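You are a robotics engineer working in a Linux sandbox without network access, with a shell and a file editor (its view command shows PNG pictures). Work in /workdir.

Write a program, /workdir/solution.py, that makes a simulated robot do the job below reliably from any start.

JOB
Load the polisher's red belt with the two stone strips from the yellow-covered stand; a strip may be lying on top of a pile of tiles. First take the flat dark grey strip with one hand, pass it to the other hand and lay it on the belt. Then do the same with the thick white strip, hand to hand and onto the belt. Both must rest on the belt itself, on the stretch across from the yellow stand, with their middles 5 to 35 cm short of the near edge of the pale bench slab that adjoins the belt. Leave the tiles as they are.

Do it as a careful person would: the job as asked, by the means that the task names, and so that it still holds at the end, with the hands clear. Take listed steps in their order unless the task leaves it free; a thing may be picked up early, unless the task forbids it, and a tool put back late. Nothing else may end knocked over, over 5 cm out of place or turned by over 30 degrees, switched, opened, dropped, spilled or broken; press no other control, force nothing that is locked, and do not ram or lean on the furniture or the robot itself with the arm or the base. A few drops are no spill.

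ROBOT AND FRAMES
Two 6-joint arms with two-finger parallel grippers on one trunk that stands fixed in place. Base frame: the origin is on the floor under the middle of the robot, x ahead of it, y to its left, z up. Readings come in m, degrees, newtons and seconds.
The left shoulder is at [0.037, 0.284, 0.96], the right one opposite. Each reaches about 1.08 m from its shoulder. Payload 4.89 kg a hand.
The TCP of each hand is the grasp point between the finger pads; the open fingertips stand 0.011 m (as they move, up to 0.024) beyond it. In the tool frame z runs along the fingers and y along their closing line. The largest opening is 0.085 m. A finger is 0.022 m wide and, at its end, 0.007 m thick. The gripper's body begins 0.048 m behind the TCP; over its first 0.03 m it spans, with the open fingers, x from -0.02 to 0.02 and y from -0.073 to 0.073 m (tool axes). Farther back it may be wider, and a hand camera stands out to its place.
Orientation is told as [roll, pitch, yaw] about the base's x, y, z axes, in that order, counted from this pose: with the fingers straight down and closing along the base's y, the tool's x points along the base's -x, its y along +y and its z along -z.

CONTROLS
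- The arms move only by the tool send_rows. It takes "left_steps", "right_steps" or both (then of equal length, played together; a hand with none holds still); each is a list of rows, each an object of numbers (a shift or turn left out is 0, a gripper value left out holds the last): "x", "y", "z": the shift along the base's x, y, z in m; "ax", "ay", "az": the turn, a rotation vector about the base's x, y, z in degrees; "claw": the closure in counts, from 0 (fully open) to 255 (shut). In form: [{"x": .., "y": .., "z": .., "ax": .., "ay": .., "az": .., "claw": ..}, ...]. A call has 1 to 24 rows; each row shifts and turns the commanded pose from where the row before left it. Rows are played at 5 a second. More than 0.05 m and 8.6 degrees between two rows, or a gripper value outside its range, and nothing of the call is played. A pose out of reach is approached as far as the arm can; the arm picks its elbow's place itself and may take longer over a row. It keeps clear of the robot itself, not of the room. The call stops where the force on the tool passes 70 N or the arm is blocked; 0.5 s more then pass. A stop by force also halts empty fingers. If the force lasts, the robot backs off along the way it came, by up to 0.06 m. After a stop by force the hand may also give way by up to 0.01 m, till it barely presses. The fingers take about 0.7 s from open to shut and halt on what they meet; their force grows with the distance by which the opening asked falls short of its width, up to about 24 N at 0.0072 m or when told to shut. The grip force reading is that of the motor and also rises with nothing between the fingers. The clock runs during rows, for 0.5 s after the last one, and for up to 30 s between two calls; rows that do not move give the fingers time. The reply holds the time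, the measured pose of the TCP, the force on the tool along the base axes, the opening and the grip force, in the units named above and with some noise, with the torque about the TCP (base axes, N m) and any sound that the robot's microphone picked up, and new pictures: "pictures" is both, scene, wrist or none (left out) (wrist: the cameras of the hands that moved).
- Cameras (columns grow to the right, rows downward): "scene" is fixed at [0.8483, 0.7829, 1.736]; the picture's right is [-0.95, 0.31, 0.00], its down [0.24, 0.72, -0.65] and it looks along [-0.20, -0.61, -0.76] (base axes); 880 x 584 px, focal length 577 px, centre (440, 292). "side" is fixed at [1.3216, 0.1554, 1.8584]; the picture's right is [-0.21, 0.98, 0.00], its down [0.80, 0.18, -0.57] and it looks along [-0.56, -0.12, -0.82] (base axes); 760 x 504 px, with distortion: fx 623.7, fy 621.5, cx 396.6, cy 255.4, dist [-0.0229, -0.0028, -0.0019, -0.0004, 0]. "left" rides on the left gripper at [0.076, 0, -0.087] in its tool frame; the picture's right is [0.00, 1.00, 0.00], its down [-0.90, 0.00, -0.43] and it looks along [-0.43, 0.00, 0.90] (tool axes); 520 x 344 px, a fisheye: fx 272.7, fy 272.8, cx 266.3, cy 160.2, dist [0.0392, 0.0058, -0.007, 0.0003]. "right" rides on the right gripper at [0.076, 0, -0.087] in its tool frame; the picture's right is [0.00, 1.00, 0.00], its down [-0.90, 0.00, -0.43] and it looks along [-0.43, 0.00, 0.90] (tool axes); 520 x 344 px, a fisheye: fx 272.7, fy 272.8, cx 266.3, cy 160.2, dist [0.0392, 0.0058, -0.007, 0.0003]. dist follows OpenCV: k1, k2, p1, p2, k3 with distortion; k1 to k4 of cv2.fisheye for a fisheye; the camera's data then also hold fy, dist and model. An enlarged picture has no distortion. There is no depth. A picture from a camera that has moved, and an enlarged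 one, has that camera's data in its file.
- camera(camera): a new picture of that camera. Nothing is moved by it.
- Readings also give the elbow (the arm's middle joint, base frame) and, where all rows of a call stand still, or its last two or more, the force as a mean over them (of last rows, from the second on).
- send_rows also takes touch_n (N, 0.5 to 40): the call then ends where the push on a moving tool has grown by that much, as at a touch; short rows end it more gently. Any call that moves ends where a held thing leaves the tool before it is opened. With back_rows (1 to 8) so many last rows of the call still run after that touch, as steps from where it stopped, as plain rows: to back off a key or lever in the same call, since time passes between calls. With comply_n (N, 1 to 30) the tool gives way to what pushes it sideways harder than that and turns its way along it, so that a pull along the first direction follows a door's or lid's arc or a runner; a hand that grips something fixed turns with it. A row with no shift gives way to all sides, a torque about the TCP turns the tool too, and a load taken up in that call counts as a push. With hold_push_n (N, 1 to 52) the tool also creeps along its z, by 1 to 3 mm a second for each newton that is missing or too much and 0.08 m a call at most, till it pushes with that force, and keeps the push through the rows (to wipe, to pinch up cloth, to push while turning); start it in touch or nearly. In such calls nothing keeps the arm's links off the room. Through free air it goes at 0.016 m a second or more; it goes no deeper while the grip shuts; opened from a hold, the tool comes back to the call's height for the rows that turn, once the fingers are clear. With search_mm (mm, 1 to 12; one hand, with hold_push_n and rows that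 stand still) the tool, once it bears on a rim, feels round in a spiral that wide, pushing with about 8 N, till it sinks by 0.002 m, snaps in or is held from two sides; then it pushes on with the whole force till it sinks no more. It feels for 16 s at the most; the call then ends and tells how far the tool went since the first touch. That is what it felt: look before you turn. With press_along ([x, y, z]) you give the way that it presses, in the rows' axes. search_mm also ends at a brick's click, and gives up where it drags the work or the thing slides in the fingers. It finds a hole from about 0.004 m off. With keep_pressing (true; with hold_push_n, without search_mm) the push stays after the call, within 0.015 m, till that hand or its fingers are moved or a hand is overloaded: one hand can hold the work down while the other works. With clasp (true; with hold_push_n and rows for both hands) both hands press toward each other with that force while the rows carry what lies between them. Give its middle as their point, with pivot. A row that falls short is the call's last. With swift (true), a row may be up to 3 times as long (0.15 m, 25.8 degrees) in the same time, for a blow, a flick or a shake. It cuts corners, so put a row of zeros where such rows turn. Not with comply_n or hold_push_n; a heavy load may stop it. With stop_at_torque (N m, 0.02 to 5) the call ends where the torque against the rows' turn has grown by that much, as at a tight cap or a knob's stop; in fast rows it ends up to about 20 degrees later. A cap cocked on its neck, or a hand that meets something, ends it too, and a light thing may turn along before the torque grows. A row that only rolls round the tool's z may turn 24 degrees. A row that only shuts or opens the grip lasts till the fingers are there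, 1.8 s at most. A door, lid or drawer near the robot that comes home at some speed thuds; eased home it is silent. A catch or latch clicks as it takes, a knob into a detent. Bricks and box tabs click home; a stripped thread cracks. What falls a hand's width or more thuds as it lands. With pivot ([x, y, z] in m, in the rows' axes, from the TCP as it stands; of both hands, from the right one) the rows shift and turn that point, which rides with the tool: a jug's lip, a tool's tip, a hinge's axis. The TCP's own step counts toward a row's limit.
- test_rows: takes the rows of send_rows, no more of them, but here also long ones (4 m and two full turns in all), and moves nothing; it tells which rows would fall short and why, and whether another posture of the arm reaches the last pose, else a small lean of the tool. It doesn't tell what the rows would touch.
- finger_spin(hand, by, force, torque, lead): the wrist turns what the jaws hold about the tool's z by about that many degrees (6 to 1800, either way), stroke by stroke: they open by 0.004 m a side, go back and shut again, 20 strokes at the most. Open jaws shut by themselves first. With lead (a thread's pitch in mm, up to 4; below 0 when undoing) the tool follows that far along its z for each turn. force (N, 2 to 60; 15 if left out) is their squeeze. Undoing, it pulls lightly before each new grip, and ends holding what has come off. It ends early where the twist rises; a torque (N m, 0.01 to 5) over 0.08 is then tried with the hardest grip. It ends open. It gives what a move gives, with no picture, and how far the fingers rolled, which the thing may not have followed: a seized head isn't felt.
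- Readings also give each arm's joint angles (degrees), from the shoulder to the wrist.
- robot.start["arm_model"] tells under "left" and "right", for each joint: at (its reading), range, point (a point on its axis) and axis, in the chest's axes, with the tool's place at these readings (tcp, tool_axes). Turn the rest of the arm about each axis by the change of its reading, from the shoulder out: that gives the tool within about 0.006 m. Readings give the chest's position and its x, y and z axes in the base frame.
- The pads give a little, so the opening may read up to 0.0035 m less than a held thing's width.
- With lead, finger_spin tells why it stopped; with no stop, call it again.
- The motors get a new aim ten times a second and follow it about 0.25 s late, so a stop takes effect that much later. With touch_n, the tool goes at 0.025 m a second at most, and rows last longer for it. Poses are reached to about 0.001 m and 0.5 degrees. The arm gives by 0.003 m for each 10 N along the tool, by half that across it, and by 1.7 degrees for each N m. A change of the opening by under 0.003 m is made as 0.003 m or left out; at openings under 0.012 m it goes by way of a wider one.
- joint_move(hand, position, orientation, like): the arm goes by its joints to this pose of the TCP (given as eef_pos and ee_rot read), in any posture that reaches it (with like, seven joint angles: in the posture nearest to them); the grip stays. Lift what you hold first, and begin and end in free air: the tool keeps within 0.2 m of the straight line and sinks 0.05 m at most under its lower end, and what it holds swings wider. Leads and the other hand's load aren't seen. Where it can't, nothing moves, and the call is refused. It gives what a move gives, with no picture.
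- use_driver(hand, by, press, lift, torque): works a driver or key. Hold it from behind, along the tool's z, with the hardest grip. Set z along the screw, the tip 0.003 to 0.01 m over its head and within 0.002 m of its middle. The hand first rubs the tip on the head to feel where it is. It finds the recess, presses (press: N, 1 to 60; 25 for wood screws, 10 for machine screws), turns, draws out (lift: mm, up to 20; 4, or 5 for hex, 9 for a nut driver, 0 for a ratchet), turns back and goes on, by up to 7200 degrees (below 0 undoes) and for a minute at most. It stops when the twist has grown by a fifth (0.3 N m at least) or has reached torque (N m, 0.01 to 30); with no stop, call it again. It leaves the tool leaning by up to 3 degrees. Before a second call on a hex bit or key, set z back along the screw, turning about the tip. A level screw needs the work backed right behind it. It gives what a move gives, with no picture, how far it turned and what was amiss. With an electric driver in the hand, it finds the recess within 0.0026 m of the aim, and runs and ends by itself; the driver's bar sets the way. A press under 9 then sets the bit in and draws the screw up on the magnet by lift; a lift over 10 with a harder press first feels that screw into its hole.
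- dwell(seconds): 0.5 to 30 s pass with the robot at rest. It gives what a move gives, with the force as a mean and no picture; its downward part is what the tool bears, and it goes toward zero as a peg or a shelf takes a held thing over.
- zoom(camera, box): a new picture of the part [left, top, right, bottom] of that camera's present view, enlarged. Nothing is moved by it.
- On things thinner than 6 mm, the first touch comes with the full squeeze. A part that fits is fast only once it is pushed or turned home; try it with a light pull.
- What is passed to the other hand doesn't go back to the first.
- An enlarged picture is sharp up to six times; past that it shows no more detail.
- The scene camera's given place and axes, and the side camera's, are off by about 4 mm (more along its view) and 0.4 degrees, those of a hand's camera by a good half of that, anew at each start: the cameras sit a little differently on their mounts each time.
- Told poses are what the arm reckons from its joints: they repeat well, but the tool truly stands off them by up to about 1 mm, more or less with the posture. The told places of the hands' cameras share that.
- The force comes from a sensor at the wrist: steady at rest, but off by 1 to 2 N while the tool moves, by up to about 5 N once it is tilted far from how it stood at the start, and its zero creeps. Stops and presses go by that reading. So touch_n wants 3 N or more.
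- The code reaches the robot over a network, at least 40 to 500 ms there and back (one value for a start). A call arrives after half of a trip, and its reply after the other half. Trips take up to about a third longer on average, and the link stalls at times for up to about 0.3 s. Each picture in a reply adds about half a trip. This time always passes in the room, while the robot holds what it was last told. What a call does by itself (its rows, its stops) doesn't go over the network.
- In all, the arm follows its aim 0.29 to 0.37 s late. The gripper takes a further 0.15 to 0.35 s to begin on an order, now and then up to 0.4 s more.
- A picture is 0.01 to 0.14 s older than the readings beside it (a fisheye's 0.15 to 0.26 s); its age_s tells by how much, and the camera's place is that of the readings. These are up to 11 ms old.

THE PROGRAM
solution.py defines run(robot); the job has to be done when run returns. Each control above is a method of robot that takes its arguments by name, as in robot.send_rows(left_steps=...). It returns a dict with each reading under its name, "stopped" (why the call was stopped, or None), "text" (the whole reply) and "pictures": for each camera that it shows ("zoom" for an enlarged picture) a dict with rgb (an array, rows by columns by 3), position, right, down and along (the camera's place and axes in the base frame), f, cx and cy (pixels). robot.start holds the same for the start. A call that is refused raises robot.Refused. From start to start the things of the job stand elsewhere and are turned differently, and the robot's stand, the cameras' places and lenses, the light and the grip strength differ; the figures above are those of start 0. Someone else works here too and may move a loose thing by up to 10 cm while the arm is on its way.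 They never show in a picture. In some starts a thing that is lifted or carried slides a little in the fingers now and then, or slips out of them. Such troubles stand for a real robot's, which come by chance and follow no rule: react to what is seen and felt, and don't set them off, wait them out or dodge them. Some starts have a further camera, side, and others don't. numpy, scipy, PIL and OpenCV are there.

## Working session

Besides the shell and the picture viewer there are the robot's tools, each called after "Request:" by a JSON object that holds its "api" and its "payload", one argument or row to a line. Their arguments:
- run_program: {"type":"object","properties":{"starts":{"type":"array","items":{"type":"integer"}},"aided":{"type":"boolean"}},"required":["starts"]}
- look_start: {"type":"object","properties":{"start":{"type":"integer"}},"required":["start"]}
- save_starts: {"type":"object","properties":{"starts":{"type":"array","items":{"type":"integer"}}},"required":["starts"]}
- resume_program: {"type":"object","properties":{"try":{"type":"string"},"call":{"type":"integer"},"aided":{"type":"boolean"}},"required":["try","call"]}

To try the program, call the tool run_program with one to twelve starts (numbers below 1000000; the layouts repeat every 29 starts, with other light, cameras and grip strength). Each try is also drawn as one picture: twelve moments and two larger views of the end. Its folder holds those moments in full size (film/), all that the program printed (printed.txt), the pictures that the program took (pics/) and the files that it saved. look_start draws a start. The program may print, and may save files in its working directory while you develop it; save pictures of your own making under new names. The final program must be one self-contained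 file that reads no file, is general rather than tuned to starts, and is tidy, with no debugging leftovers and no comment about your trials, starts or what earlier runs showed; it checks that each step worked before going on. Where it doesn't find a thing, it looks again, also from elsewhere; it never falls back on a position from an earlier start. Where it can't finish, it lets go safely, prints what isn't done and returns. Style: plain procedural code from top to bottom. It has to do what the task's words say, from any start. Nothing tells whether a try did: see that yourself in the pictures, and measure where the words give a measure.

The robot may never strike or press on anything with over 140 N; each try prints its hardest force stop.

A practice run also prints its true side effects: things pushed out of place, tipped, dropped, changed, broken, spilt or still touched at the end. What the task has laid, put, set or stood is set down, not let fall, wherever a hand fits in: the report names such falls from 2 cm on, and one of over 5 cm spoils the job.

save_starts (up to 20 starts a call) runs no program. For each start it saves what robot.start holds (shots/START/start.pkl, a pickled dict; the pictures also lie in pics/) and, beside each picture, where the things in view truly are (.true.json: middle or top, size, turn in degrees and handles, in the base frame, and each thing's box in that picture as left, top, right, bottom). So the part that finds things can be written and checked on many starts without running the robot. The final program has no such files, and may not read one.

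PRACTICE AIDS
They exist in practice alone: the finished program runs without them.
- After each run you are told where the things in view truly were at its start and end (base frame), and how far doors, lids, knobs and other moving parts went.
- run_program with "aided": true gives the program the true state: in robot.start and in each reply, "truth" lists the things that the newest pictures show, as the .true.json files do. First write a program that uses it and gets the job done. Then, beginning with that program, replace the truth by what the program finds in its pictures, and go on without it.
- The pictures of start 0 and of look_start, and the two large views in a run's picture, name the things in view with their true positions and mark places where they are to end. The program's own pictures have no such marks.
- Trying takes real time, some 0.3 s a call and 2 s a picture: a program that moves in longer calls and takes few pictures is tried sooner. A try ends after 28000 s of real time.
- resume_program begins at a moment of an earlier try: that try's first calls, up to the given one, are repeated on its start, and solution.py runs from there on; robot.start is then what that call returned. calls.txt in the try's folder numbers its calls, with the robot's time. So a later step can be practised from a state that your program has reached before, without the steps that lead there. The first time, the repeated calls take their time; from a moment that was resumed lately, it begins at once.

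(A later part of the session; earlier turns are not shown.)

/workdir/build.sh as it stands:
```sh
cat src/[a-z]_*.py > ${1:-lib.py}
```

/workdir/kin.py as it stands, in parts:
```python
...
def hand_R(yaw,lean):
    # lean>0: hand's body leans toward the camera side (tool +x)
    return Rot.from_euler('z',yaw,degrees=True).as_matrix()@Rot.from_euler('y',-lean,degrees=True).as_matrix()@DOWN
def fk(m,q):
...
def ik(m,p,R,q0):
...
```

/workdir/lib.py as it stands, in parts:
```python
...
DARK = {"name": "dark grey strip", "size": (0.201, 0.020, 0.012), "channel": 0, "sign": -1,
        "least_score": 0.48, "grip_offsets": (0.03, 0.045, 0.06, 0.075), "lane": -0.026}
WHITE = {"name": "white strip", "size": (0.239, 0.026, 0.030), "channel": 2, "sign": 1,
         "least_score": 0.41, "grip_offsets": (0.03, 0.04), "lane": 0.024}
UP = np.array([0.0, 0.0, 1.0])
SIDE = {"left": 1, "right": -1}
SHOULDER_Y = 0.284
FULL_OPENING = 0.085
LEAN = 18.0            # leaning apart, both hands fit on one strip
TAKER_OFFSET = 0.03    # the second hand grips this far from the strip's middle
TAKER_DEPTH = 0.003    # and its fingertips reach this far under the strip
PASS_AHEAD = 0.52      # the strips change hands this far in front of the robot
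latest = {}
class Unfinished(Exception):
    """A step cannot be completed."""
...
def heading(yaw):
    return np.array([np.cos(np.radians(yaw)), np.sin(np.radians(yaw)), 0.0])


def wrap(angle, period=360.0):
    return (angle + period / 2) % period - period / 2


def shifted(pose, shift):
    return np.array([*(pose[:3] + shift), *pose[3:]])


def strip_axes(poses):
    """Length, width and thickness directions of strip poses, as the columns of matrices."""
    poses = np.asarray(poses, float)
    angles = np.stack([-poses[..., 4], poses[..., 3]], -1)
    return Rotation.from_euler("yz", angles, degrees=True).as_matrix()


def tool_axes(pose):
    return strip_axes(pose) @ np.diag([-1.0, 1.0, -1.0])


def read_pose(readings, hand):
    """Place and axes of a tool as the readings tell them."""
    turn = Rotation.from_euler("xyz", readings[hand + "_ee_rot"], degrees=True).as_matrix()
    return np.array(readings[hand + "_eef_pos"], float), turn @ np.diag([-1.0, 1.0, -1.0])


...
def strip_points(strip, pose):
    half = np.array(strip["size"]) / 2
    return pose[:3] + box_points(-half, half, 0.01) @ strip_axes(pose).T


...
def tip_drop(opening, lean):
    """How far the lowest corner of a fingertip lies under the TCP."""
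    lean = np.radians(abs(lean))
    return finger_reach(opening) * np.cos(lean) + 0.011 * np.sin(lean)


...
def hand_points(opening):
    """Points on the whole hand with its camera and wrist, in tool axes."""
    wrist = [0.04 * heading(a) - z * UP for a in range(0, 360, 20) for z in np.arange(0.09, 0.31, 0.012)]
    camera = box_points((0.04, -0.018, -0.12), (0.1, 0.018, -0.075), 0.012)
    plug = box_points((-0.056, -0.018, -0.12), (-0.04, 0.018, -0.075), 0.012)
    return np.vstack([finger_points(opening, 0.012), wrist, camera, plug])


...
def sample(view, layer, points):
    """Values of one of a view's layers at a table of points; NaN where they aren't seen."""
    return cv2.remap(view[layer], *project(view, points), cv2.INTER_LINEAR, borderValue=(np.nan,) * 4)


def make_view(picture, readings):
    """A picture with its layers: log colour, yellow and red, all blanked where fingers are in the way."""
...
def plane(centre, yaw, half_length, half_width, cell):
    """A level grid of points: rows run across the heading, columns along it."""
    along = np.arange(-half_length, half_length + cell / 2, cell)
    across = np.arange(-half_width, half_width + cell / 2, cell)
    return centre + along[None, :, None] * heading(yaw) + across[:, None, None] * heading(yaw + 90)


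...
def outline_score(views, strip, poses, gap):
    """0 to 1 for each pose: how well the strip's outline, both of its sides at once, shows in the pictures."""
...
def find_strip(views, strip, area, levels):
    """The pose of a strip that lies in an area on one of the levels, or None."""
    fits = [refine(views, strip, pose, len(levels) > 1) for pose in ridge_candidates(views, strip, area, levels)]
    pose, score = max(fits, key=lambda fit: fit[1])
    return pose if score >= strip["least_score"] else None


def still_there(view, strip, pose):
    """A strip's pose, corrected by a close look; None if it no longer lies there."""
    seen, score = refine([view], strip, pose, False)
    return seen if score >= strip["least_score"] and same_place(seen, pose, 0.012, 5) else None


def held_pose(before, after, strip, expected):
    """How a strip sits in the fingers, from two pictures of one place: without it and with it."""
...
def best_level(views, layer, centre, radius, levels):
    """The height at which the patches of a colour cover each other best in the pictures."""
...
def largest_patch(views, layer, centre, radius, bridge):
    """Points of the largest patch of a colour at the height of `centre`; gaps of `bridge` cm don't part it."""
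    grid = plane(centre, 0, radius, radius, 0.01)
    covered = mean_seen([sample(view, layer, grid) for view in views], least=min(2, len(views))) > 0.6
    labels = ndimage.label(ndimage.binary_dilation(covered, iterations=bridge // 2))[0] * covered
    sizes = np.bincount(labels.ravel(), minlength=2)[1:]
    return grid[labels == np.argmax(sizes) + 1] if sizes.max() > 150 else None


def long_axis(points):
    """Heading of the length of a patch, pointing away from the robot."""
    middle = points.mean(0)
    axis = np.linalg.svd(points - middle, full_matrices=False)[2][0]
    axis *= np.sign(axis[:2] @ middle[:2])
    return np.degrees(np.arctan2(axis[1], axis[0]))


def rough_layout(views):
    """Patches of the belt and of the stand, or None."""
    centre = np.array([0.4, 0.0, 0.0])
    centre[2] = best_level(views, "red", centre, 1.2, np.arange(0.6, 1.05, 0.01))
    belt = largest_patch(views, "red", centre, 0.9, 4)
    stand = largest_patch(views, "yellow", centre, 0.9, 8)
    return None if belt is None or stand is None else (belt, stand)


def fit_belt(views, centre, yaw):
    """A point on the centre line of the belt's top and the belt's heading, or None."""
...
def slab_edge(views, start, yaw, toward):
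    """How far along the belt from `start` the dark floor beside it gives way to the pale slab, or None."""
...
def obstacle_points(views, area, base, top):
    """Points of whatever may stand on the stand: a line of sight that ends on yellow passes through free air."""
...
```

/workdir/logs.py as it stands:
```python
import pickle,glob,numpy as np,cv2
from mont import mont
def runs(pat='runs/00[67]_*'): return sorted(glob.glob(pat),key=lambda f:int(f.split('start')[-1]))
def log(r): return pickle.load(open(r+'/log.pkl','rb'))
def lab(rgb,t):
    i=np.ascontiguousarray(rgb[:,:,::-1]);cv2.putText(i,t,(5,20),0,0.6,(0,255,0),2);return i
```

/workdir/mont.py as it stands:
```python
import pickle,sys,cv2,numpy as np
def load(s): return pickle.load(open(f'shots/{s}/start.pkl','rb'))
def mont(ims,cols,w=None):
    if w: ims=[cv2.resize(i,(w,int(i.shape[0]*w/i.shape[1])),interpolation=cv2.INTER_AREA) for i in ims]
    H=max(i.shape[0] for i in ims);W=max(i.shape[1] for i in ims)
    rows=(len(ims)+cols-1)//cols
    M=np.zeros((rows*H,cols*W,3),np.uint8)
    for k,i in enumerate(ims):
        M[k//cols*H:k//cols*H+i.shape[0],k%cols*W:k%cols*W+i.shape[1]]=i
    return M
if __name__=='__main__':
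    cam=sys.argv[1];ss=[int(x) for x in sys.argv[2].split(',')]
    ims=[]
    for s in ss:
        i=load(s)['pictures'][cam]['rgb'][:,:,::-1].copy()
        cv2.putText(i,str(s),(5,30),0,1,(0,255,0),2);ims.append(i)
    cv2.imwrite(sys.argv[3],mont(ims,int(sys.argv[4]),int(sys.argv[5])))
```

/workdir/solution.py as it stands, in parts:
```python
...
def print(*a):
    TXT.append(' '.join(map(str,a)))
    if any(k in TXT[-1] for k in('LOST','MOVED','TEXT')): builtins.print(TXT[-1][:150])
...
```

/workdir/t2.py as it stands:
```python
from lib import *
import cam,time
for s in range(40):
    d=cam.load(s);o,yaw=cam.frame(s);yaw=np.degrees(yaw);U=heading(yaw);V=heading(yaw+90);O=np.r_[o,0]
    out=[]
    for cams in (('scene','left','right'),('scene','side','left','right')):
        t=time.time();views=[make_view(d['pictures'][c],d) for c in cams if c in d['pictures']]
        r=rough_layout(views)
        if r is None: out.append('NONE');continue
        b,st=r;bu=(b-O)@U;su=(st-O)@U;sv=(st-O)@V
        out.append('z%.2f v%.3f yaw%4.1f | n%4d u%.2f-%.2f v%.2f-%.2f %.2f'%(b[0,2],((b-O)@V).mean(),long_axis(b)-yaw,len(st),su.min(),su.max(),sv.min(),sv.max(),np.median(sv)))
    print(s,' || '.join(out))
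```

View /workdir/v/m1.png

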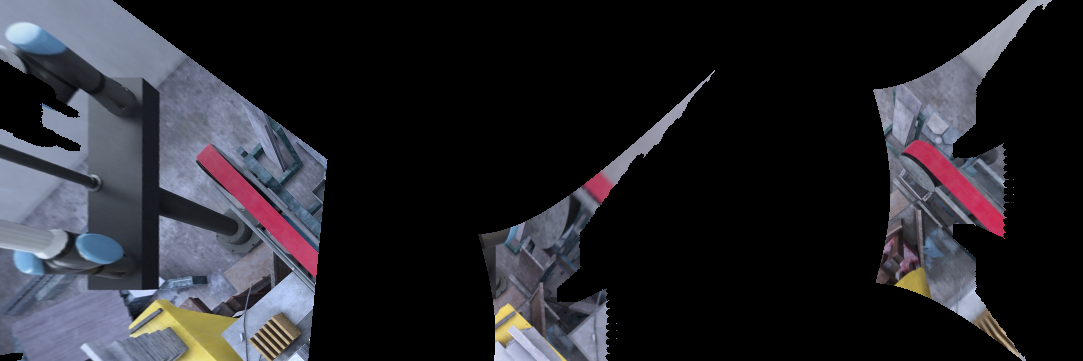

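```bash
cd /workdir; python - <<'E'
s=open('src/c_room.py').read()
s=s.replace('''    centre = np.array([0.4, 0.0, 0.0])
    centre[2] = best_level(views, "red", centre, 1.2, np.arange(0.6, 1.05, 0.01))
    belt = largest_patch(views, "red", centre, 0.9, 4)
    stand = largest_patch(views, "yellow", centre, 0.9, 8)''','''    centre = UP * best_level(views, "red", np.zeros(3), 1.25, np.arange(0.6, 1.05, 0.01))
    belt = largest_patch(views, "red", centre, 1.25, 4)
    stand = largest_patch(views, "yellow", centre, 1.25, 8)''')
s=s.replace('''least=min(2, len(views))) > 0.6
''','''least=min(2, len(views))) > 0.6
    covered &= np.linalg.norm(grid - centre, axis=-1) < radius
''')
open('src/c_room.py','w').write(s)
E
cat > src/d_move.py <<'E'


# ---------------------------------------------------------------- moving and looking

def unwound(hand, pose):
    """The same pose with its yaw within half a turn of the arm's bearing, so that the wrist never winds up."""
    bearing = np.degrees(np.arctan2(pose[1] - SIDE[hand] * SHOULDER_Y, pose[0]))
    return np.array([*pose[:3], bearing + wrap(pose[3] - bearing), pose[4]])


def hand_pose(hand):
    place, axes = read_pose(latest, hand)
    return unwound(hand, [*place, *np.degrees([np.arctan2(-axes[0, 1], axes[1, 1]), np.arcsin(-axes[2, 0])])])


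def holds(hand):
    return latest[hand + "_opening"] > 0.008 and latest[hand + "_finger_force"] > 8


def poses_between(start, goal, step, turn):
    count = max(np.linalg.norm(goal[:3] - start[:3]) / step, np.linalg.norm(goal[3:] - start[3:]) / turn, 1)
    return np.linspace(start, goal, int(np.ceil(count)) + 1)[1:]


def rows_along(hand, path, step, turn):
    """Rows that take a hand from where it is through the poses of a path."""
    place, axes = read_pose(latest, hand)
    rows, last = [], hand_pose(hand)
    for goal in path:
        for last in poses_between(last, unwound(hand, goal), step, turn):
            rotation = Rotation.from_matrix(tool_axes(last) @ axes.T).as_rotvec(degrees=True)
            rows.append(dict(zip(("x", "y", "z", "ax", "ay", "az"), map(float, [*(last[:3] - place), *rotation]))))
            place, axes = last[:3], tool_axes(last)
    return rows


def reachable(robot, hand, path):
    return "every row is in reach" in robot.test_rows(**{hand + "_steps": rows_along(hand, path, 0.2, 45)})["text"]


def move(robot, hand, goal, step=0.04, touch=None):
    """Take a hand straight to a pose. False if it ends short: out of reach, or at a touch where one is asked for."""
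    options = {"touch_n": touch} if touch else {}
    for _ in range(8):
        held, rows = holds(hand), rows_along(hand, [goal], step, 7)
        latest.update(robot.send_rows(**{hand + "_steps": rows[:24]}, **options))
        stopped = latest["stopped"]
        if stopped and held:
            latest.update(robot.dwell(seconds=0.5))
        if held and not holds(hand) and not touch:
            continue
        if stopped and not touch:
            raise Unfinished(f"the {hand} arm was stopped: {stopped}")
        if stopped or len(rows) <= 24:
            break
    return not stopped and np.linalg.norm(hand_pose(hand)[:3] - goal[:3]) < 0.006


def travel(robot, hand, path, step=0.04):
    for pose in path:
        if not move(robot, hand, pose, step):
            raise Unfinished(f"the {hand} hand cannot reach {np.round(pose[:3], 2)}")


def set_opening(robot, hand, opening):
    claw = int(round(255 * (1 - opening / FULL_OPENING)))
    latest.update(robot.send_rows(**{hand + "_steps": [{"claw": claw}] + [{}] * 4}))


def look(robot, hand):
    """A view from a hand's camera, once the arm is at rest."""
    latest.update(robot.dwell(seconds=0.5))
    return make_view(robot.camera(camera=hand)["pictures"][hand], latest)


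def look_from(robot, hand, poses):
    """Views from several poses, or from as near to them as the arm gets."""
    views = []
    for pose in poses:
        move(robot, hand, pose)
        views.append(look(robot, hand))
    return views


def poses_about(point, yaw, offsets, height, lean):
    """Hand poses at one height, set off from a point along a heading and across it."""
    return [np.array([*(point + a * heading(yaw) + b * heading(yaw + 90))[:2], height, yaw, lean]) for a, b in offsets]


def park(robot, room, hand):
    travel(robot, hand, [np.array([0.42, 0.42 * SIDE[hand], room["cruise"], 0, 0])])
E
cat > src/e_plan.py <<'E'


# ---------------------------------------------------------------- planning

def grip_pose(strip, pose, offset, lean, depth=0.0):
    """The hand's pose on a strip: `offset` short of its middle, the fingertips `depth` under its underside."""
    _, width, thickness = strip["size"]
    rise = tip_drop(width, lean) - thickness / 2 - depth
    return np.array([*(pose[:3] + strip_axes(pose) @ [-offset, 0, rise]), pose[3], lean + pose[4]])


def reversed_pose(pose):
    """The same strip, taken from its other end."""
    return np.array([*pose[:3], pose[3] + 180, -pose[4]])


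def clearance(strip, pose, path, obstacles):
    """The least gap to the obstacles, up to 25 mm: of the open hand along a path, and of the strip as it rises."""
    top, aside, above, grip = path
    hand = hand_points(strip["size"][1] + 0.025) @ tool_axes(grip).T
    rising = poses_between(top, aside, 0.025, 7)
    stations = np.vstack([rising, poses_between(aside, above, 0.025, 7), poses_between(above, grip, 0.025, 7)])
    points = [hand + station[:3] for station in stations]
    points += [strip_points(strip, pose) + (station - grip)[:3] for station in rising]
    return min(obstacles.query(np.vstack(points), distance_upper_bound=0.025)[0].min(), 0.025)


def plan_pick(robot, hand, strip, pose, obstacles, top, blocked):
    """The way down to a lying strip: from which end, how far from its middle, leaning how much, past what side."""
    obstacles = cKDTree(obstacles)
    shifts = [np.zeros(3)] + [0.07 * heading(yaw) for yaw in range(0, 360, 45)]
    plans = []
    for end, offset, lean, shift in itertools.product((pose, reversed_pose(pose)), strip["grip_offsets"],
                                                      (LEAN, 26, 34), shifts):
        grip = unwound(hand, grip_pose(strip, end, offset, lean))
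        above = shifted(grip, UP * (strip["size"][2] + 0.05))
        aside = shifted(above, shift)
        path = [shifted(aside, UP * (top - aside[2])), aside, above, grip]
        cost = 100 * offset + 0.2 * lean + shift.any() + abs(grip[3] + 90 * SIDE[hand]) / 180
        cost += 10 * sum(np.linalg.norm(grip[:3] - other[:3]) < 0.025 for other in blocked)
        cost -= 1000 * clearance(strip, pose, path, obstacles)
        plans.append((cost, {"pose": end, "offset": offset, "lean": lean, "path": path}))
    for _, plan in sorted(plans, key=lambda entry: entry[0]):
        if reachable(robot, hand, plan["path"]):
            return plan
    raise Unfinished(f"the {strip['name']} is out of reach")


def belt_place(room, strip, short):
    """A strip's pose in its lane, its middle `short` of the slab's edge."""
    middle = room["edge"] - short * heading(room["yaw"]) + strip["lane"] * room["toward"] + UP * strip["size"][2] / 2
    return np.array([*middle, room["yaw"], 0])


def plan_laying(robot, room, strip):
    """The way down to a strip's place on the belt, as near the middle of the stretch as the arm reaches."""
    for short in (0.21, 0.24, 0.27, 0.30):
        grip = grip_pose(strip, belt_place(room, strip, short), TAKER_OFFSET, LEAN, TAKER_DEPTH)
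        path = [shifted(grip, 0.12 * UP), shifted(grip, 0.045 * UP), grip]
        if reachable(robot, room["taker"], [shifted(pose, 0.01 * heading(room["yaw"])) for pose in path]):
            return path
    raise Unfinished("the stretch of the belt is out of reach")


def lies_right(room, strip, pose):
    """Whether a strip lies in its lane from end to end, on the stretch of the belt that is asked for."""
    if pose is None:
        return False
    ends = pose[:3] + np.outer([-0.5, 0.5], heading(pose[3])) * strip["size"][0]
    in_lane = abs((ends - room["edge"]) @ room["toward"] - strip["lane"]).max() < 0.012
    return in_lane and 0.10 < (room["edge"] - pose[:3]) @ heading(room["yaw"]) < 0.33
E
cat > src/f_job.py <<'E'


# ---------------------------------------------------------------- the steps

def find_room(robot):
    """Roughly where the belt and the stand are, and which hand serves which."""
    views = [make_view(picture, latest) for picture in robot.start["pictures"].values()]
    layout = rough_layout(views)
    for spread in (0.3, 0.55):
        if layout is None:
            for hand, side in SIDE.items():
                views += look_from(robot, hand, [np.array([0.5, spread * side, hand_pose(hand)[2] + 0.03, 0, 15])])
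            layout = rough_layout(views)
    if layout is None:
        raise Unfinished("the belt and the stand were not both found")
    belt, stand = layout
    yaw = long_axis(belt)
    side = np.sign((stand.mean(0) - belt.mean(0)) @ heading(yaw + 90))
    giver, taker = ("left", "right") if side > 0 else ("right", "left")
    return {"views": views, "belt": belt.mean(0), "stand": stand, "yaw": yaw, "side": side,
            "giver": giver, "taker": taker, "cruise": belt[0, 2] + 0.31}


def near_end(points, yaw):
    """The middle of the end of a patch that is turned to the robot."""
    along, across = points @ heading(yaw), points @ heading(yaw + 90)
    middle = np.percentile(across, [2, 98]).mean()
    return np.percentile(along, 2) * heading(yaw) + middle * heading(yaw + 90) + points[0, 2] * UP


def measure_belt(robot, room):
    """The belt's centre line across from the stand, and the point on it where the slab begins."""
    along = heading(room["yaw"])
    start = room["belt"] + ((near_end(room["stand"], room["yaw"]) - room["belt"]) @ along) * along
    views = []
    for ahead in (0.0, 0.12, -0.12):
        offsets = [(ahead, across * room["side"]) for across in (-0.08, 0.04, 0.18)]
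        views += look_from(robot, room["taker"], poses_about(start, room["yaw"], offsets, start[2] + 0.27, 22))
        belt = fit_belt(views, start + 0.15 * along, room["yaw"])
        if belt is None:
            continue
        middle, yaw = belt
        origin = middle + ((start - middle) @ heading(yaw)) * heading(yaw)
        toward = room["side"] * heading(yaw + 90)
        distance = slab_edge(views + room["views"], origin, yaw, toward)
        if distance is not None:
            room.update(yaw=yaw, toward=toward, edge=origin + distance * heading(yaw))
            return
    raise Unfinished("the belt's centre line or the slab's edge was not found")


def update_stand(room, views):
    """Take the stand's outline from new views, if they show it."""
    centre = room["stand"].mean(0)
    if len(views) > 1:
        centre[2] = best_level(views, "yellow", centre, 0.3, centre[2] + np.arange(-0.08, 0.06, 0.004))
    stand = largest_patch(views, "yellow", centre, 0.5, 8)
    if stand is not None:
        room["stand"] = stand


def search_stand(robot, room, strip):
    """A strip's pose on the stand or on a pile, and the points of what stands around it."""
    hand, offsets = room["giver"], [(0.0, 0.0), (0.1, -0.13), (0.17, -0.02), (0.1, 0.1)]
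    set_opening(robot, hand, FULL_OPENING)
    for ahead, turn in ((0.0, 0), (-0.05, 35), (0.15, -35)):
        point = near_end(room["stand"], room["yaw"]) + ahead * heading(room["yaw"])
        views = look_from(robot, hand, poses_about(point, room["yaw"] + turn, offsets, room["cruise"], 0))
        update_stand(room, views)
        area, table = cv2.convexHull(np.float32(room["stand"][:, :2]))[:, 0], room["stand"][0, 2]
        levels = table + np.arange(-0.016, 0.24, 0.008)
        pose = find_strip(views, strip, area, levels)
        if pose is not None:
            break
    else:
        raise Unfinished(f"the {strip['name']} was not found on the stand")
    white = pose if strip is WHITE else find_strip(views, WHITE, area, levels)
    piled = white is not None and white[2] > table + 0.08
    top = white[2] - WHITE["size"][2] / 2 if piled else table + 0.25
    obstacles = obstacle_points(views, area, pose[2] - strip["size"][2] / 2, top)
    if strip is DARK and white is not None:
        obstacles = np.vstack([obstacles, strip_points(WHITE, white)])
    return pose, obstacles


def pick_up(robot, hand, strip, plan, blocked):
    """Go down to a strip, grip it and lift it. False, with the hand back up, if it has moved or slipped."""
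    width = strip["size"][1]
    top, aside, above, grip = plan["path"]
    travel(robot, hand, [top])
    set_opening(robot, hand, width + 0.025)
    pose = None
    if move(robot, hand, aside, 0.01, touch=5) and move(robot, hand, above, 0.01, touch=5):
        pose = still_there(look(robot, hand), strip, plan["pose"])
    else:
        blocked.append(grip)
    if pose is not None:
        grip = grip_pose(strip, pose, plan["offset"], plan["lean"])
        travel(robot, hand, [shifted(grip, UP * (above - grip)[2])])
        felt = not move(robot, hand, shifted(grip, -0.01 * UP), 0.003, touch=4)
        rest = hand_pose(hand)
        travel(robot, hand, [shifted(rest, UP * (0.003 if felt else 0.008))])
        pose = still_there(look(robot, hand), strip, pose)
        if pose is not None and rest[2] > grip[2] + 0.018:
            blocked.append(grip)
        elif pose is not None:
            plan["offset"] = (pose - rest)[:3] @ heading(rest[3])
            set_opening(robot, hand, 0)
            if latest[hand + "_opening"] > width + 0.008 or not holds(hand):
                set_opening(robot, hand, width + 0.025)
    lifted = shifted(hand_pose(hand), 0.015 * UP)
    travel(robot, hand, [lifted, aside, top] if holds(hand) else [shifted(lifted, UP * max(0, above[2] - lifted[2])), aside, top], 0.02)
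    return holds(hand)


def hand_over(robot, room, strip, plan):
    """Pass a strip to the other hand. False if it slipped from the first one on the way."""
    giver, taker = room["giver"], room["taker"]
    _, width, thickness = strip["size"]
    side = SIDE[giver]
    expected = np.array([PASS_AHEAD, 0, room["cruise"] - 0.04, -90 * side, 0])
    watch = np.array([*(expected[:3] + [-0.11, -0.11 * side, 0.09]), 45 * side, 40])
    travel(robot, taker, [watch])
    set_opening(robot, taker, FULL_OPENING)
    before = look(robot, taker)
    travel(robot, giver, [grip_pose(strip, expected, plan["offset"], plan["lean"])], 0.03)
    for depth in (TAKER_DEPTH, TAKER_DEPTH + 0.006, TAKER_DEPTH + 0.012):
        if not holds(giver):
            return False
        pose, score = held_pose(before, look(robot, taker), strip, expected)
        grip = grip_pose(strip, reversed_pose(pose), TAKER_OFFSET, LEAN, depth)
        ready = shifted(grip, -0.07 * tool_axes(grip)[:, 2])
        travel(robot, taker, [ready])
        set_opening(robot, taker, width + 0.025)
        if move(robot, taker, grip, 0.005, touch=5):
            set_opening(robot, taker, 0)
        if holds(taker) and abs(latest[taker + "_opening"] - latest[giver + "_opening"]) < 0.003:
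            set_opening(robot, giver, width + 0.025)
            letting_go = hand_pose(giver)
            travel(robot, giver, [shifted(letting_go, -0.08 * tool_axes(letting_go)[:, 2])], 0.02)
            park(robot, room, giver)
            return holds(taker)
        set_opening(robot, taker, width + 0.025)
        travel(robot, taker, [ready, watch])
        set_opening(robot, taker, FULL_OPENING)
    raise Unfinished(f"the {taker} hand could not take the {strip['name']} over")


def set_down(robot, hand, strip, path):
    """Carry a held strip along a path, lower it until it rests, let go and rise."""
    travel(robot, hand, path[:-1], 0.03)
    if holds(hand):
        if move(robot, hand, shifted(path[-1], -0.025 * UP), 0.003, touch=10):
            travel(robot, hand, path[-2::-1])
            raise Unfinished(f"nothing was felt under the {strip['name']}")
    set_opening(robot, hand, max(latest[hand + "_opening"], strip["size"][1]) + 0.01)
    travel(robot, hand, path[-2::-1], 0.02)


def search_belt(robot, room, strips):
    """The poses of strips on the belt; None for one that isn't seen there."""
    hand, along, toward = room["taker"], heading(room["yaw"]), room["toward"]
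    area = np.float32([(room["edge"] + a * along + b * toward)[:2]
                       for a, b in ((-0.55, -0.06), (0.1, -0.06), (0.1, 0.06), (-0.55, 0.06))])
    height = room["edge"][2] + 0.22
    move(robot, hand, poses_about(room["edge"], room["yaw"], [(-0.33, 0)], height, 15)[0])
    set_opening(robot, hand, FULL_OPENING)
    for back in (0.33, 0.48, 0.2):
        views = look_from(robot, hand, poses_about(room["edge"], room["yaw"], [(-back, -0.06), (-back, 0.06)], height, 15))
        poses = [find_strip(views, strip, area, [room["edge"][2]]) for strip in strips]
        if all(pose is not None for pose in poses):
            break
    return poses


def check_belt(robot, room, strips):
    """Make sure that the strips lie where they should; one that doesn't is laid anew by the hand that laid it."""
    hand, blocked = room["taker"], []
    for repairs_left in range(3, -1, -1):
        poses = search_belt(robot, room, strips)
        wrong = [n for n, strip in enumerate(strips) if not lies_right(room, strip, poses[n])]
        if not wrong:
            return
        strip, pose = strips[wrong[-1]], poses[wrong[-1]]
        if pose is None or not repairs_left:
            raise Unfinished(f"the {strip['name']} is not seen in its place on the belt")
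        others = [strip_points(other, seen) for other, seen in zip(strips, poses) if other is not strip and seen is not None]
        plan = plan_pick(robot, hand, strip, pose, np.vstack([np.empty((0, 3)), *others]), pose[2] + 0.12, blocked)
        if pick_up(robot, hand, strip, plan, blocked):
            set_down(robot, hand, strip, room["laying"][strip["name"]])


def load(robot, room, strip):
    """Take a strip from the stand, pass it over and lay it on the belt."""
    blocked = []
    for _ in range(6):
        pose, obstacles = search_stand(robot, room, strip)
        plan = plan_pick(robot, room["giver"], strip, pose, obstacles, room["cruise"], blocked)
        room["way_back"] = plan["path"]
        if pick_up(robot, room["giver"], strip, plan, blocked) and hand_over(robot, room, strip, plan):
            set_down(robot, room["taker"], strip, room["laying"][strip["name"]])
            return
    raise Unfinished(f"the {strip['name']} could not be picked up")


def let_go(robot, room, strip):
    """Put down whatever is still held: on the belt, or back where it came from."""
    try:
        if holds(room["giver"]) and holds(room["taker"]):
            set_opening(robot, room["giver"], FULL_OPENING)
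            move(robot, room["giver"], shifted(hand_pose(room["giver"]), 0.08 * UP))
        if holds(room["taker"]):
            park(robot, room, room["giver"])
            set_down(robot, room["taker"], strip, room["laying"][strip["name"]])
        elif holds(room["giver"]):
            set_down(robot, room["giver"], strip, room["way_back"])
    except (Unfinished, robot.Refused) as trouble:
        print(f"The {strip['name']} could not be put down: {trouble}.")


def run(robot):
    latest.update(robot.start)
    room, laid, strip = None, [], DARK
    try:
        room = find_room(robot)
        first_look = poses_about(near_end(room["stand"], room["yaw"]), room["yaw"], [(0.1, 0)], room["cruise"], 0)
        update_stand(room, look_from(robot, room["giver"], first_look))
        measure_belt(robot, room)
        room["laying"] = {each["name"]: plan_laying(robot, room, each) for each in (DARK, WHITE)}
        for strip in (DARK, WHITE):
            park(robot, room, room["taker"])
            load(robot, room, strip)
            check_belt(robot, room, laid + [strip])
            laid.append(strip)
        park(robot, room, room["taker"])
        print("Both strips lie on the belt.")
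    except (Unfinished, robot.Refused) as trouble:
        if room:
            let_go(robot, room, strip)
        missing = " and the ".join(each["name"] for each in (DARK, WHITE) if each not in laid)
        print(f"Stopped: {trouble}." + (f" Not done: laying the {missing} on the belt." if missing else ""))
E
cat > dbg.py <<'E'


# ---- DEBUG ONLY
import pickle, time, traceback
_LOG=[];_TXT=[];_T={}
def _say(*a): _TXT.append(('%6.1f '%latest.get('t',0))+' '.join(map(str,a)))
np.set_printoptions(precision=3,suppress=True,linewidth=200)
_NAME={'dark grey strip':'broken stone strip','white strip':'stone strip'}
def _err(strip,p):
    if p is None: return 'None'
    t=_T.get(_NAME[strip['name']])
    if not t: return str(np.round(p,3))
    d=(p[:3]-t['centre'])@strip_axes(p)*1000
    return '%s err %.1f %.1f %.1f yaw %.1f tilt %s'%(np.round(p,3),*d,wrap(p[3]-t['yaw'],180),t['tilt'])
class _Proxy:
    def __init__(s,r): s._r=r;s.start=r.start;s.Refused=r.Refused
    def __getattr__(s,n):
        f=getattr(s._r,n)
        def g(**k):
            r=f(**k)
            for t in r.get('truth') or []: _T[t['name']]=t
            if r.get('stopped'): _say('  STOP',n,r['stopped'][:150],[ (h,r[h+'_eef_pos'],r[h+'_ft_force']) for h in SIDE if h+'_steps' in k])
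            for l in r['text'].split('\n'):
                if not l.startswith(('t:','left','right','chest','pictures','every row')) and 'as much as was asked' not in l and n not in('camera',): _say('  TEXT',n,l[:200])
            if r.get('pictures'):
                tags=[x.name for x in traceback.extract_stack() if x.name in _TAGS]
                _LOG.append(dict(tag='/'.join(tags),pics=r['pictures'],truth=r.get('truth'),read={a:b for a,b in latest.items() if a not in('pictures','truth','text','arm_model')}))
            return r
        return g
_TAGS=('find_room','measure_belt','search_stand','pick_up','hand_over','search_belt','check_belt')
def _wrap(name,fmt):
    f=globals()[name]
    def g(*a,**k):
        t=time.process_time();r=f(*a,**k);_say(name,fmt(a,r),'(%.1fs)'%(time.process_time()-t));return r
    globals()[name]=g
def _score(v,s,p): return '' if p is None else 'score %.2f'%outline_score(v,s,p[None],0.002)[0]
_wrap('find_strip',lambda a,r:a[1]['name'][:5]+' '+_err(a[1],r)+' '+_score(a[0],a[1],r))
_wrap('still_there',lambda a,r:a[1]['name'][:5]+' '+_err(a[1],r)+' '+_score([a[0]],a[1],r if r is not None else a[2]))
_wrap('held_pose',lambda a,r:a[2]['name'][:5]+' '+_err(a[2],r[0])+' score %.2f'%r[1])
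_wrap('plan_pick',lambda a,r:'off %.3f lean %d grip %s shift %s clear %.3f'%(r['offset'],r['lean'],np.round(r['path'][3],3),np.round((r['path'][1]-r['path'][2])[:2],2),clearance(a[2],a[3],r['path'],cKDTree(a[4]))))
_wrap('plan_laying',lambda a,r:str(np.round(r[-1],3)))
_wrap('measure_belt',lambda a,r:'edge %s yaw %.1f'%(np.round(a[1]['edge'],3),a[1]['yaw']))
_wrap('update_stand',lambda a,r:'near %s n %d'%(np.round(near_end(a[0]['stand'],a[0]['yaw']),3),len(a[0]['stand'])))
_wrap('set_opening',lambda a,r:'%s %.3f -> %s %s at %s'%(a[1],a[2],latest[a[1]+'_opening'],latest[a[1]+'_finger_force'],np.round(hand_pose(a[1]),3)))
_wrap('pick_up',lambda a,r:str(r))
_wrap('hand_over',lambda a,r:str(r))
_wrap('lies_right',lambda a,r:str(r))
_run=run
def run(robot):
    for t in robot.start.get('truth') or []: _T[t['name']]=t
    _LOG.append(dict(tag='start',pics=robot.start['pictures'],truth=robot.start.get('truth'),read={a:b for a,b in robot.start.items() if a not in('pictures','truth','text')}))
    try: _run(_Proxy(robot))
    finally: pickle.dump(_LOG,open('log.pkl','wb'));open('log.txt','w').write('\n'.join(_TXT)+'\n')
E
cat > dev.sh <<'E'
sh build.sh; cat lib.py dbg.py > solution.py; python -c "import solution"
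E
sh dev.sh; python t2.py | cut -c1-150 | sed -n '1,3p;17p'; wc -l lib.py
python - <<'E'
from kin import *
from cam import load
M=load(0)['arm_model'];np.set_printoptions(precision=2,suppress=True)
for h,p,y,l in (('right',[.41,-.11,1.19],45,40),('right',[.42,-.42,1.14],0,0),('right',[.52,-.055,1.18],90,18),('left',[.42,.42,1.14],0,0)):
    q,ok=ik(M[h],np.array(p),hand_R(y,l),M[h]['at']);print(h,ok,q,fk(M[h],q)[2][3:].round(2).tolist())
E
```

```text
0 z0.83 v-0.415 yaw 0.2 | n 295 u0.61-0.83 v0.21-0.56 0.33 || z0.84 v-0.405 yaw-0.1 | n 374 u0.65-1.04 v0.27-0.55 0.37
1 z0.82 v-0.419 yaw-0.0 | n 364 u0.61-1.00 v0.23-0.56 0.34 || z0.82 v-0.421 yaw-0.7 | n 299 u0.63-1.04 v0.32-0.57 0.40
2 z0.82 v-0.416 yaw 0.6 | n 306 u0.61-0.92 v0.23-0.43 0.31 || z0.82 v-0.419 yaw-0.1 | n 619 u0.65-1.14 v0.24-0.56 0.33
16 NONE || z0.83 v-0.412 yaw 0.4 | n1305 u0.64-1.22 v0.05-0.61 0.30
767 lib.py
right True [ 14.42 -26.58   0.   119.97 129.23  70.91 -24.36] [[-0.13, -0.46, 1.34], [0.25, -0.36, 1.32], [0.22, -0.24, 1.32], [0.35, -0.17, 1.3]]
right True [-21.85 -21.66   0.   107.71  86.05  90.   -21.84] [[-0.08, -0.36, 1.35], [0.28, -0.5, 1.38], [0.33, -0.38, 1.38], [0.42, -0.42, 1.28]]
right True [ 17.99   4.86   0.    82.69  93.28  72.91 -71.14] [[0.09, -0.4, 1.38], [0.46, -0.28, 1.4], [0.43, -0.16, 1.4], [0.52, -0.1, 1.32]]
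left True [-21.85 -21.67   0.   107.71  86.04  90.01 -21.85] [[-0.08, 0.36, 1.36], [0.28, 0.5, 1.38], [0.33, 0.38, 1.38], [0.42, 0.42, 1.28]]
```

```bash
cd /workdir; cat > t6.py <<'E'
from lib import *
import cam
from mont import mont
d=cam.load(16);views=[make_view(d['pictures'][c],d) for c in ('scene','left','right')]
c=np.array([0,0,0.83])
g=plane(c+[0.3,0.85,0],0,0.45,0.45,0.002)
ims=[np.nan_to_num(np.exp(sample(v,'colour',g))-12).clip(0,255).astype(np.uint8)[:,:,::-1] for v in views]
ims+=[np.nan_to_num(sample(v,'yellow',g)*255,nan=100).astype(np.uint8)[...,None].repeat(3,2) for v in views]
cv2.imwrite('v/m1.png',mont(ims,3,400))
print(cv2.cvtColor(views[0]['rgb'].astype(np.float32),cv2.COLOR_RGB2HSV)[330,700])
E
python t6.py
```

```text
[ 54.947365     0.41666666 228.        ]
```

View /workdir/v/m1.png

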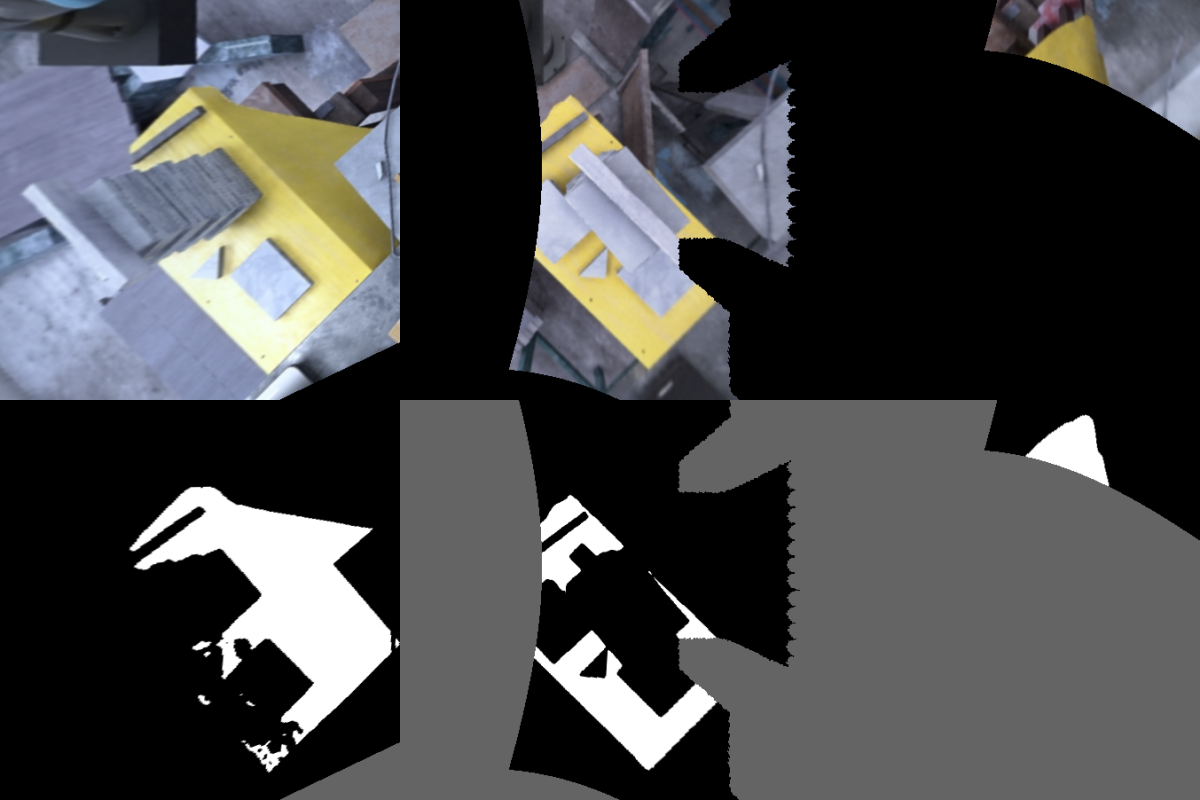

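Request:
{"api": "run_program", "payload": {
  "starts": [3],
  "aided": true
}}

```text
start 3: the program ran to its end; ended at 251 s after 265 calls; force stops 0; side effects: none; picture: runs/008_start3/film.png
truly, at the start (base frame, m): broken stone strip middle [0.755, 0.375, 0.806], turned 50.0 degrees; start of the belt top [0.85, -0.406, 0.83], turned -90.0 degrees; stone strip middle [0.919, 0.415, 0.984], turned 0.0 degrees
truly, at the end (base frame, m): broken stone strip middle [0.883, -0.443, 0.836], turned -180.0 degrees; start of the belt top [0.85, -0.406, 0.83], turned -90.0 degrees; stone strip middle [0.919, 0.415, 0.984], turned 0.0 degrees
truly, parts that move: far guide roller turns from 0 (shut) to 360 (open) degrees: 0 at the start, 0 to 0 on the way, 0 at the end; near guide roller turns from 0 (shut) to 360 (open) degrees: 0 at the start, 0 to 0 on the way, 0 at the end; red emergency stop slides from 0 (shut) to 8 (open) mm: 0 at the start, 0 to 0 on the way, 0 at the end; blue water valve turns from 0 (shut) to 90 (open) degrees: 0 at the start, 0 to 0 on the way, 0 at the end
Stopped: the dark grey strip is not seen in its place on the belt. Not done: laying the dark grey strip and the white strip on the belt.
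```

```bash
cd /workdir; cat runs/008_start3/log.txt; cat > lp.py <<'E'
import sys
from logs import *
r=glob.glob('runs/'+sys.argv[1]+'*')[0];L=log(r)
sel=[(k,e) for k,e in enumerate(L) if any(t in e['tag'] for t in sys.argv[2].split(','))]
if len(sys.argv)>5: sel=eval('sel['+sys.argv[5]+']')
cv2.imwrite('v/m1.png',mont([lab(p['rgb'],'%d %s'%(k,e['tag'][-12:])) for k,e in sel for p in e['pics'].values()],int(sys.argv[3]),int(sys.argv[4])))
E
python lp.py 008_start3 pick_up,hand_over,search_belt,measure 4 440
```

```text
   4.5 update_stand near [0.694 0.469 0.82 ] n 595 (0.0s)
  13.5 measure_belt edge [ 1.09  -0.417  0.826] yaw -0.1 (0.2s)
  13.5 plan_laying [ 0.85  -0.443  0.849 -0.102 18.   ] (0.0s)
  13.5 plan_laying [ 0.851 -0.393  0.849 -0.102 18.   ] (0.0s)
  18.2 set_opening left 0.085 -> 0.0853 0.1 at [ 0.81   0.385  1.13   0.4   -0.2  ] (0.0s)
  30.3 update_stand near [0.688 0.43  0.808] n 318 (0.1s)
  30.3 find_strip dark  [ 0.755  0.372  0.809 50.5    0.   ] err -2.3 -2.4 3.0 yaw 0.5 tilt 0 score 0.68 (1.2s)
  30.3 find_strip white [0.919 0.412 0.986 0.    0.   ] err 0.1 -2.8 2.0 yaw 0.0 tilt 0 score 0.53 (1.4s)
  30.3 plan_pick off 0.030 lean 18 grip [ 0.736  0.349  0.829 50.5   18.   ] shift [-0.05  0.05] clear 0.025 (1.1s)
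  39.1 set_opening left 0.045 -> 0.0452 0.1 at [ 0.687  0.398  1.13  50.538 18.2  ] (0.0s)
  54.9 still_there dark  [ 0.756  0.373  0.809 51.     0.   ] err -1.4 -2.3 3.0 yaw 1.0 tilt 0 score 0.76 (0.0s)
  56.0   STOP send_rows stopped in row 24 (left hand): the force on the tool changed by as much as was asked; the commanded pose now lies on the row's line, as far along as t [('left', [0.7372, 0.349, 0.8238], [0.0, -0.5, 0.8])]
  63.8 still_there dark  [ 0.756  0.372  0.809 51.     0.   ] err -1.4 -2.4 3.0 yaw 1.0 tilt 0 score 0.69 (0.0s)
  66.2 set_opening left 0.000 -> 0.02 39.5 at [ 0.738  0.349  0.827 51.024 18.1  ] (0.0s)
  72.0 pick_up True (0.1s)
  76.4 set_opening right 0.085 -> 0.0853 0.0 at [ 0.41 -0.11  1.18 44.9  39.8 ] (0.0s)
  83.7 held_pose dark  [  0.52   -0.002   1.09  -90.      1.   ] err 2.0 -0.0 1.0 yaw 0.0 tilt 1 score 0.63 (0.1s)
  88.4 set_opening right 0.045 -> 0.0452 0.1 at [ 0.52  -0.051  1.174 90.3   17.1  ] (0.0s)
  94.2 set_opening right 0.000 -> 0.02 40.0 at [ 0.52  -0.033  1.107 89.9   17.1  ] (0.0s)
  96.5 set_opening left 0.045 -> 0.0452 0.1 at [  0.52    0.03    1.11  -89.862  18.1  ] (0.0s)
 101.7 hand_over True (0.2s)
 107.5   STOP send_rows stopped in row 16 (right hand): the force on the tool changed by as much as was asked; the commanded pose now lies on the row's line, as far along as  [('right', [0.8507, -0.4425, 0.8574], [0.8, -0.4, 0.3])]
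 114.4 set_opening right 0.030 -> 0.0304 0.0 at [ 0.851 -0.442  0.858 -0.2   18.1  ] (0.0s)
 121.1 set_opening right 0.085 -> 0.0853 0.1 at [ 0.761 -0.416  1.046  0.025 14.7  ] (0.0s)
 126.7 find_strip dark  [ 1.112 -0.357  0.832  0.     0.   ] err 229.0 86.4 -4.0 yaw 0.0 tilt 0 score 0.82 (0.2s)
 126.7 lies_right False (0.0s)
 126.7 plan_pick off 0.045 lean 26 grip [ 1.067 -0.357  0.852 -0.    26.   ] shift [0. 0.] clear 0.025 (0.8s)
 137.0 set_opening right 0.045 -> 0.0452 0.0 at [ 1.065 -0.356  0.952 -0.145 26.5  ] (0.0s)
 142.1 still_there dark  [ 1.108 -0.356  0.832  0.     0.   ] err 224.9 87.4 -4.0 yaw 0.0 tilt 0 score 0.82 (0.0s)
 143.3   STOP send_rows stopped in row 20 (right hand): the force on the tool changed by as much as was asked; the commanded pose now lies on the row's line, as far along as  [('right', [1.063, -0.356, 0.8638], [0.2, -0.7, 0.8])]
 149.8 still_there dark  [ 1.104 -0.356  0.832  0.     0.   ] err 221.0 87.2 -4.0 yaw 0.0 tilt 0 score 0.78 (0.0s)
 152.3 set_opening right 0.000 -> 0.0 32.4 at [ 1.063 -0.356  0.867 -0.087 25.8  ] (0.0s)
 154.6 set_opening right 0.045 -> 0.0448 0.1 at [ 1.063 -0.356  0.867 -0.087 25.8  ] (0.0s)
 158.4 pick_up False (0.1s)
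 163.3 set_opening right 0.085 -> 0.0848 0.0 at [ 0.763 -0.416  1.046 -0.049 14.9  ] (0.0s)
 168.3 find_strip dark  [ 1.109 -0.357  0.832  0.     0.   ] err 226.0 86.4 -4.0 yaw 0.0 tilt 0 score 0.82 (0.2s)
 168.3 lies_right False (0.0s)
 168.3 plan_pick off 0.045 lean 26 grip [ 1.064 -0.357  0.852  0.    26.   ] shift [0. 0.] clear 0.025 (0.8s)
 180.0 set_opening right 0.045 -> 0.0448 0.1 at [ 1.063 -0.356  0.952 -0.2   25.9  ] (0.0s)
 185.1 still_there dark  [ 1.104 -0.356  0.832 -0.5    0.   ] err 220.2 89.4 -4.0 yaw -0.5 tilt 0 score 0.80 (0.0s)
 186.2   STOP send_rows stopped in row 19 (right hand): the force on the tool changed by as much as was asked; the commanded pose now lies on the row's line, as far along as  [('right', [1.0587, -0.3562, 0.8639], [0.2, -0.3, 0.3])]
 192.7 still_there dark  [ 1.104 -0.355  0.832 -1.5    0.   ] err 218.6 93.3 -4.0 yaw -1.5 tilt 0 score 0.77 (0.0s)
 195.2 set_opening right 0.000 -> 0.0 32.7 at [ 1.059 -0.356  0.867 -0.723 26.2  ] (0.0s)
 197.7 set_opening right 0.045 -> 0.0448 0.0 at [ 1.059 -0.356  0.867 -0.723 26.2  ] (0.0s)
 201.1 pick_up False (0.1s)
 205.8 set_opening right 0.085 -> 0.0848 0.1 at [ 0.761 -0.417  1.046 -0.    15.3  ] (0.0s)
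 210.6 find_strip dark  [ 1.111 -0.357  0.832  0.     0.   ] err 228.0 86.4 -4.0 yaw 0.0 tilt 0 score 0.81 (0.2s)
 210.6 lies_right False (0.0s)
 210.6 plan_pick off 0.045 lean 26 grip [ 1.066 -0.357  0.852  0.    26.   ] shift [0. 0.] clear 0.025 (0.7s)
 221.0 set_opening right 0.045 -> 0.0448 0.0 at [ 1.064 -0.357  0.952 -0.244 26.2  ] (0.0s)
 225.2 still_there dark  [ 1.106 -0.356  0.832 -0.5    0.   ] err 222.2 89.4 -4.0 yaw -0.5 tilt 0 score 0.82 (0.0s)
 226.3   STOP send_rows stopped in row 19 (right hand): the force on the tool changed by as much as was asked; the commanded pose now lies on the row's line, as far along as  [('right', [1.0606, -0.3556, 0.8638], [0.3, -0.6, 0.6])]
 232.8 still_there dark  [ 1.117 -0.355  0.832 -0.5    0.   ] err 233.2 89.8 -4.0 yaw -0.5 tilt 0 score 0.77 (0.0s)
 235.3 set_opening right 0.000 -> 0.0 31.9 at [ 1.06  -0.356  0.867 -0.644 26.1  ] (0.0s)
 237.6 set_opening right 0.045 -> 0.0452 0.1 at [ 1.06  -0.356  0.867 -0.644 26.1  ] (0.0s)
 241.1 pick_up False (0.1s)
 246.2 set_opening right 0.085 -> 0.0853 0.2 at [ 0.762 -0.417  1.046 -0.2   14.5  ] (0.0s)
 251.0 find_strip dark  [ 1.111 -0.357  0.832 -0.5    0.   ] err 227.2 88.4 -4.0 yaw -0.5 tilt 0 score 0.82 (0.2s)
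 251.0 lies_right False (0.0s)
```

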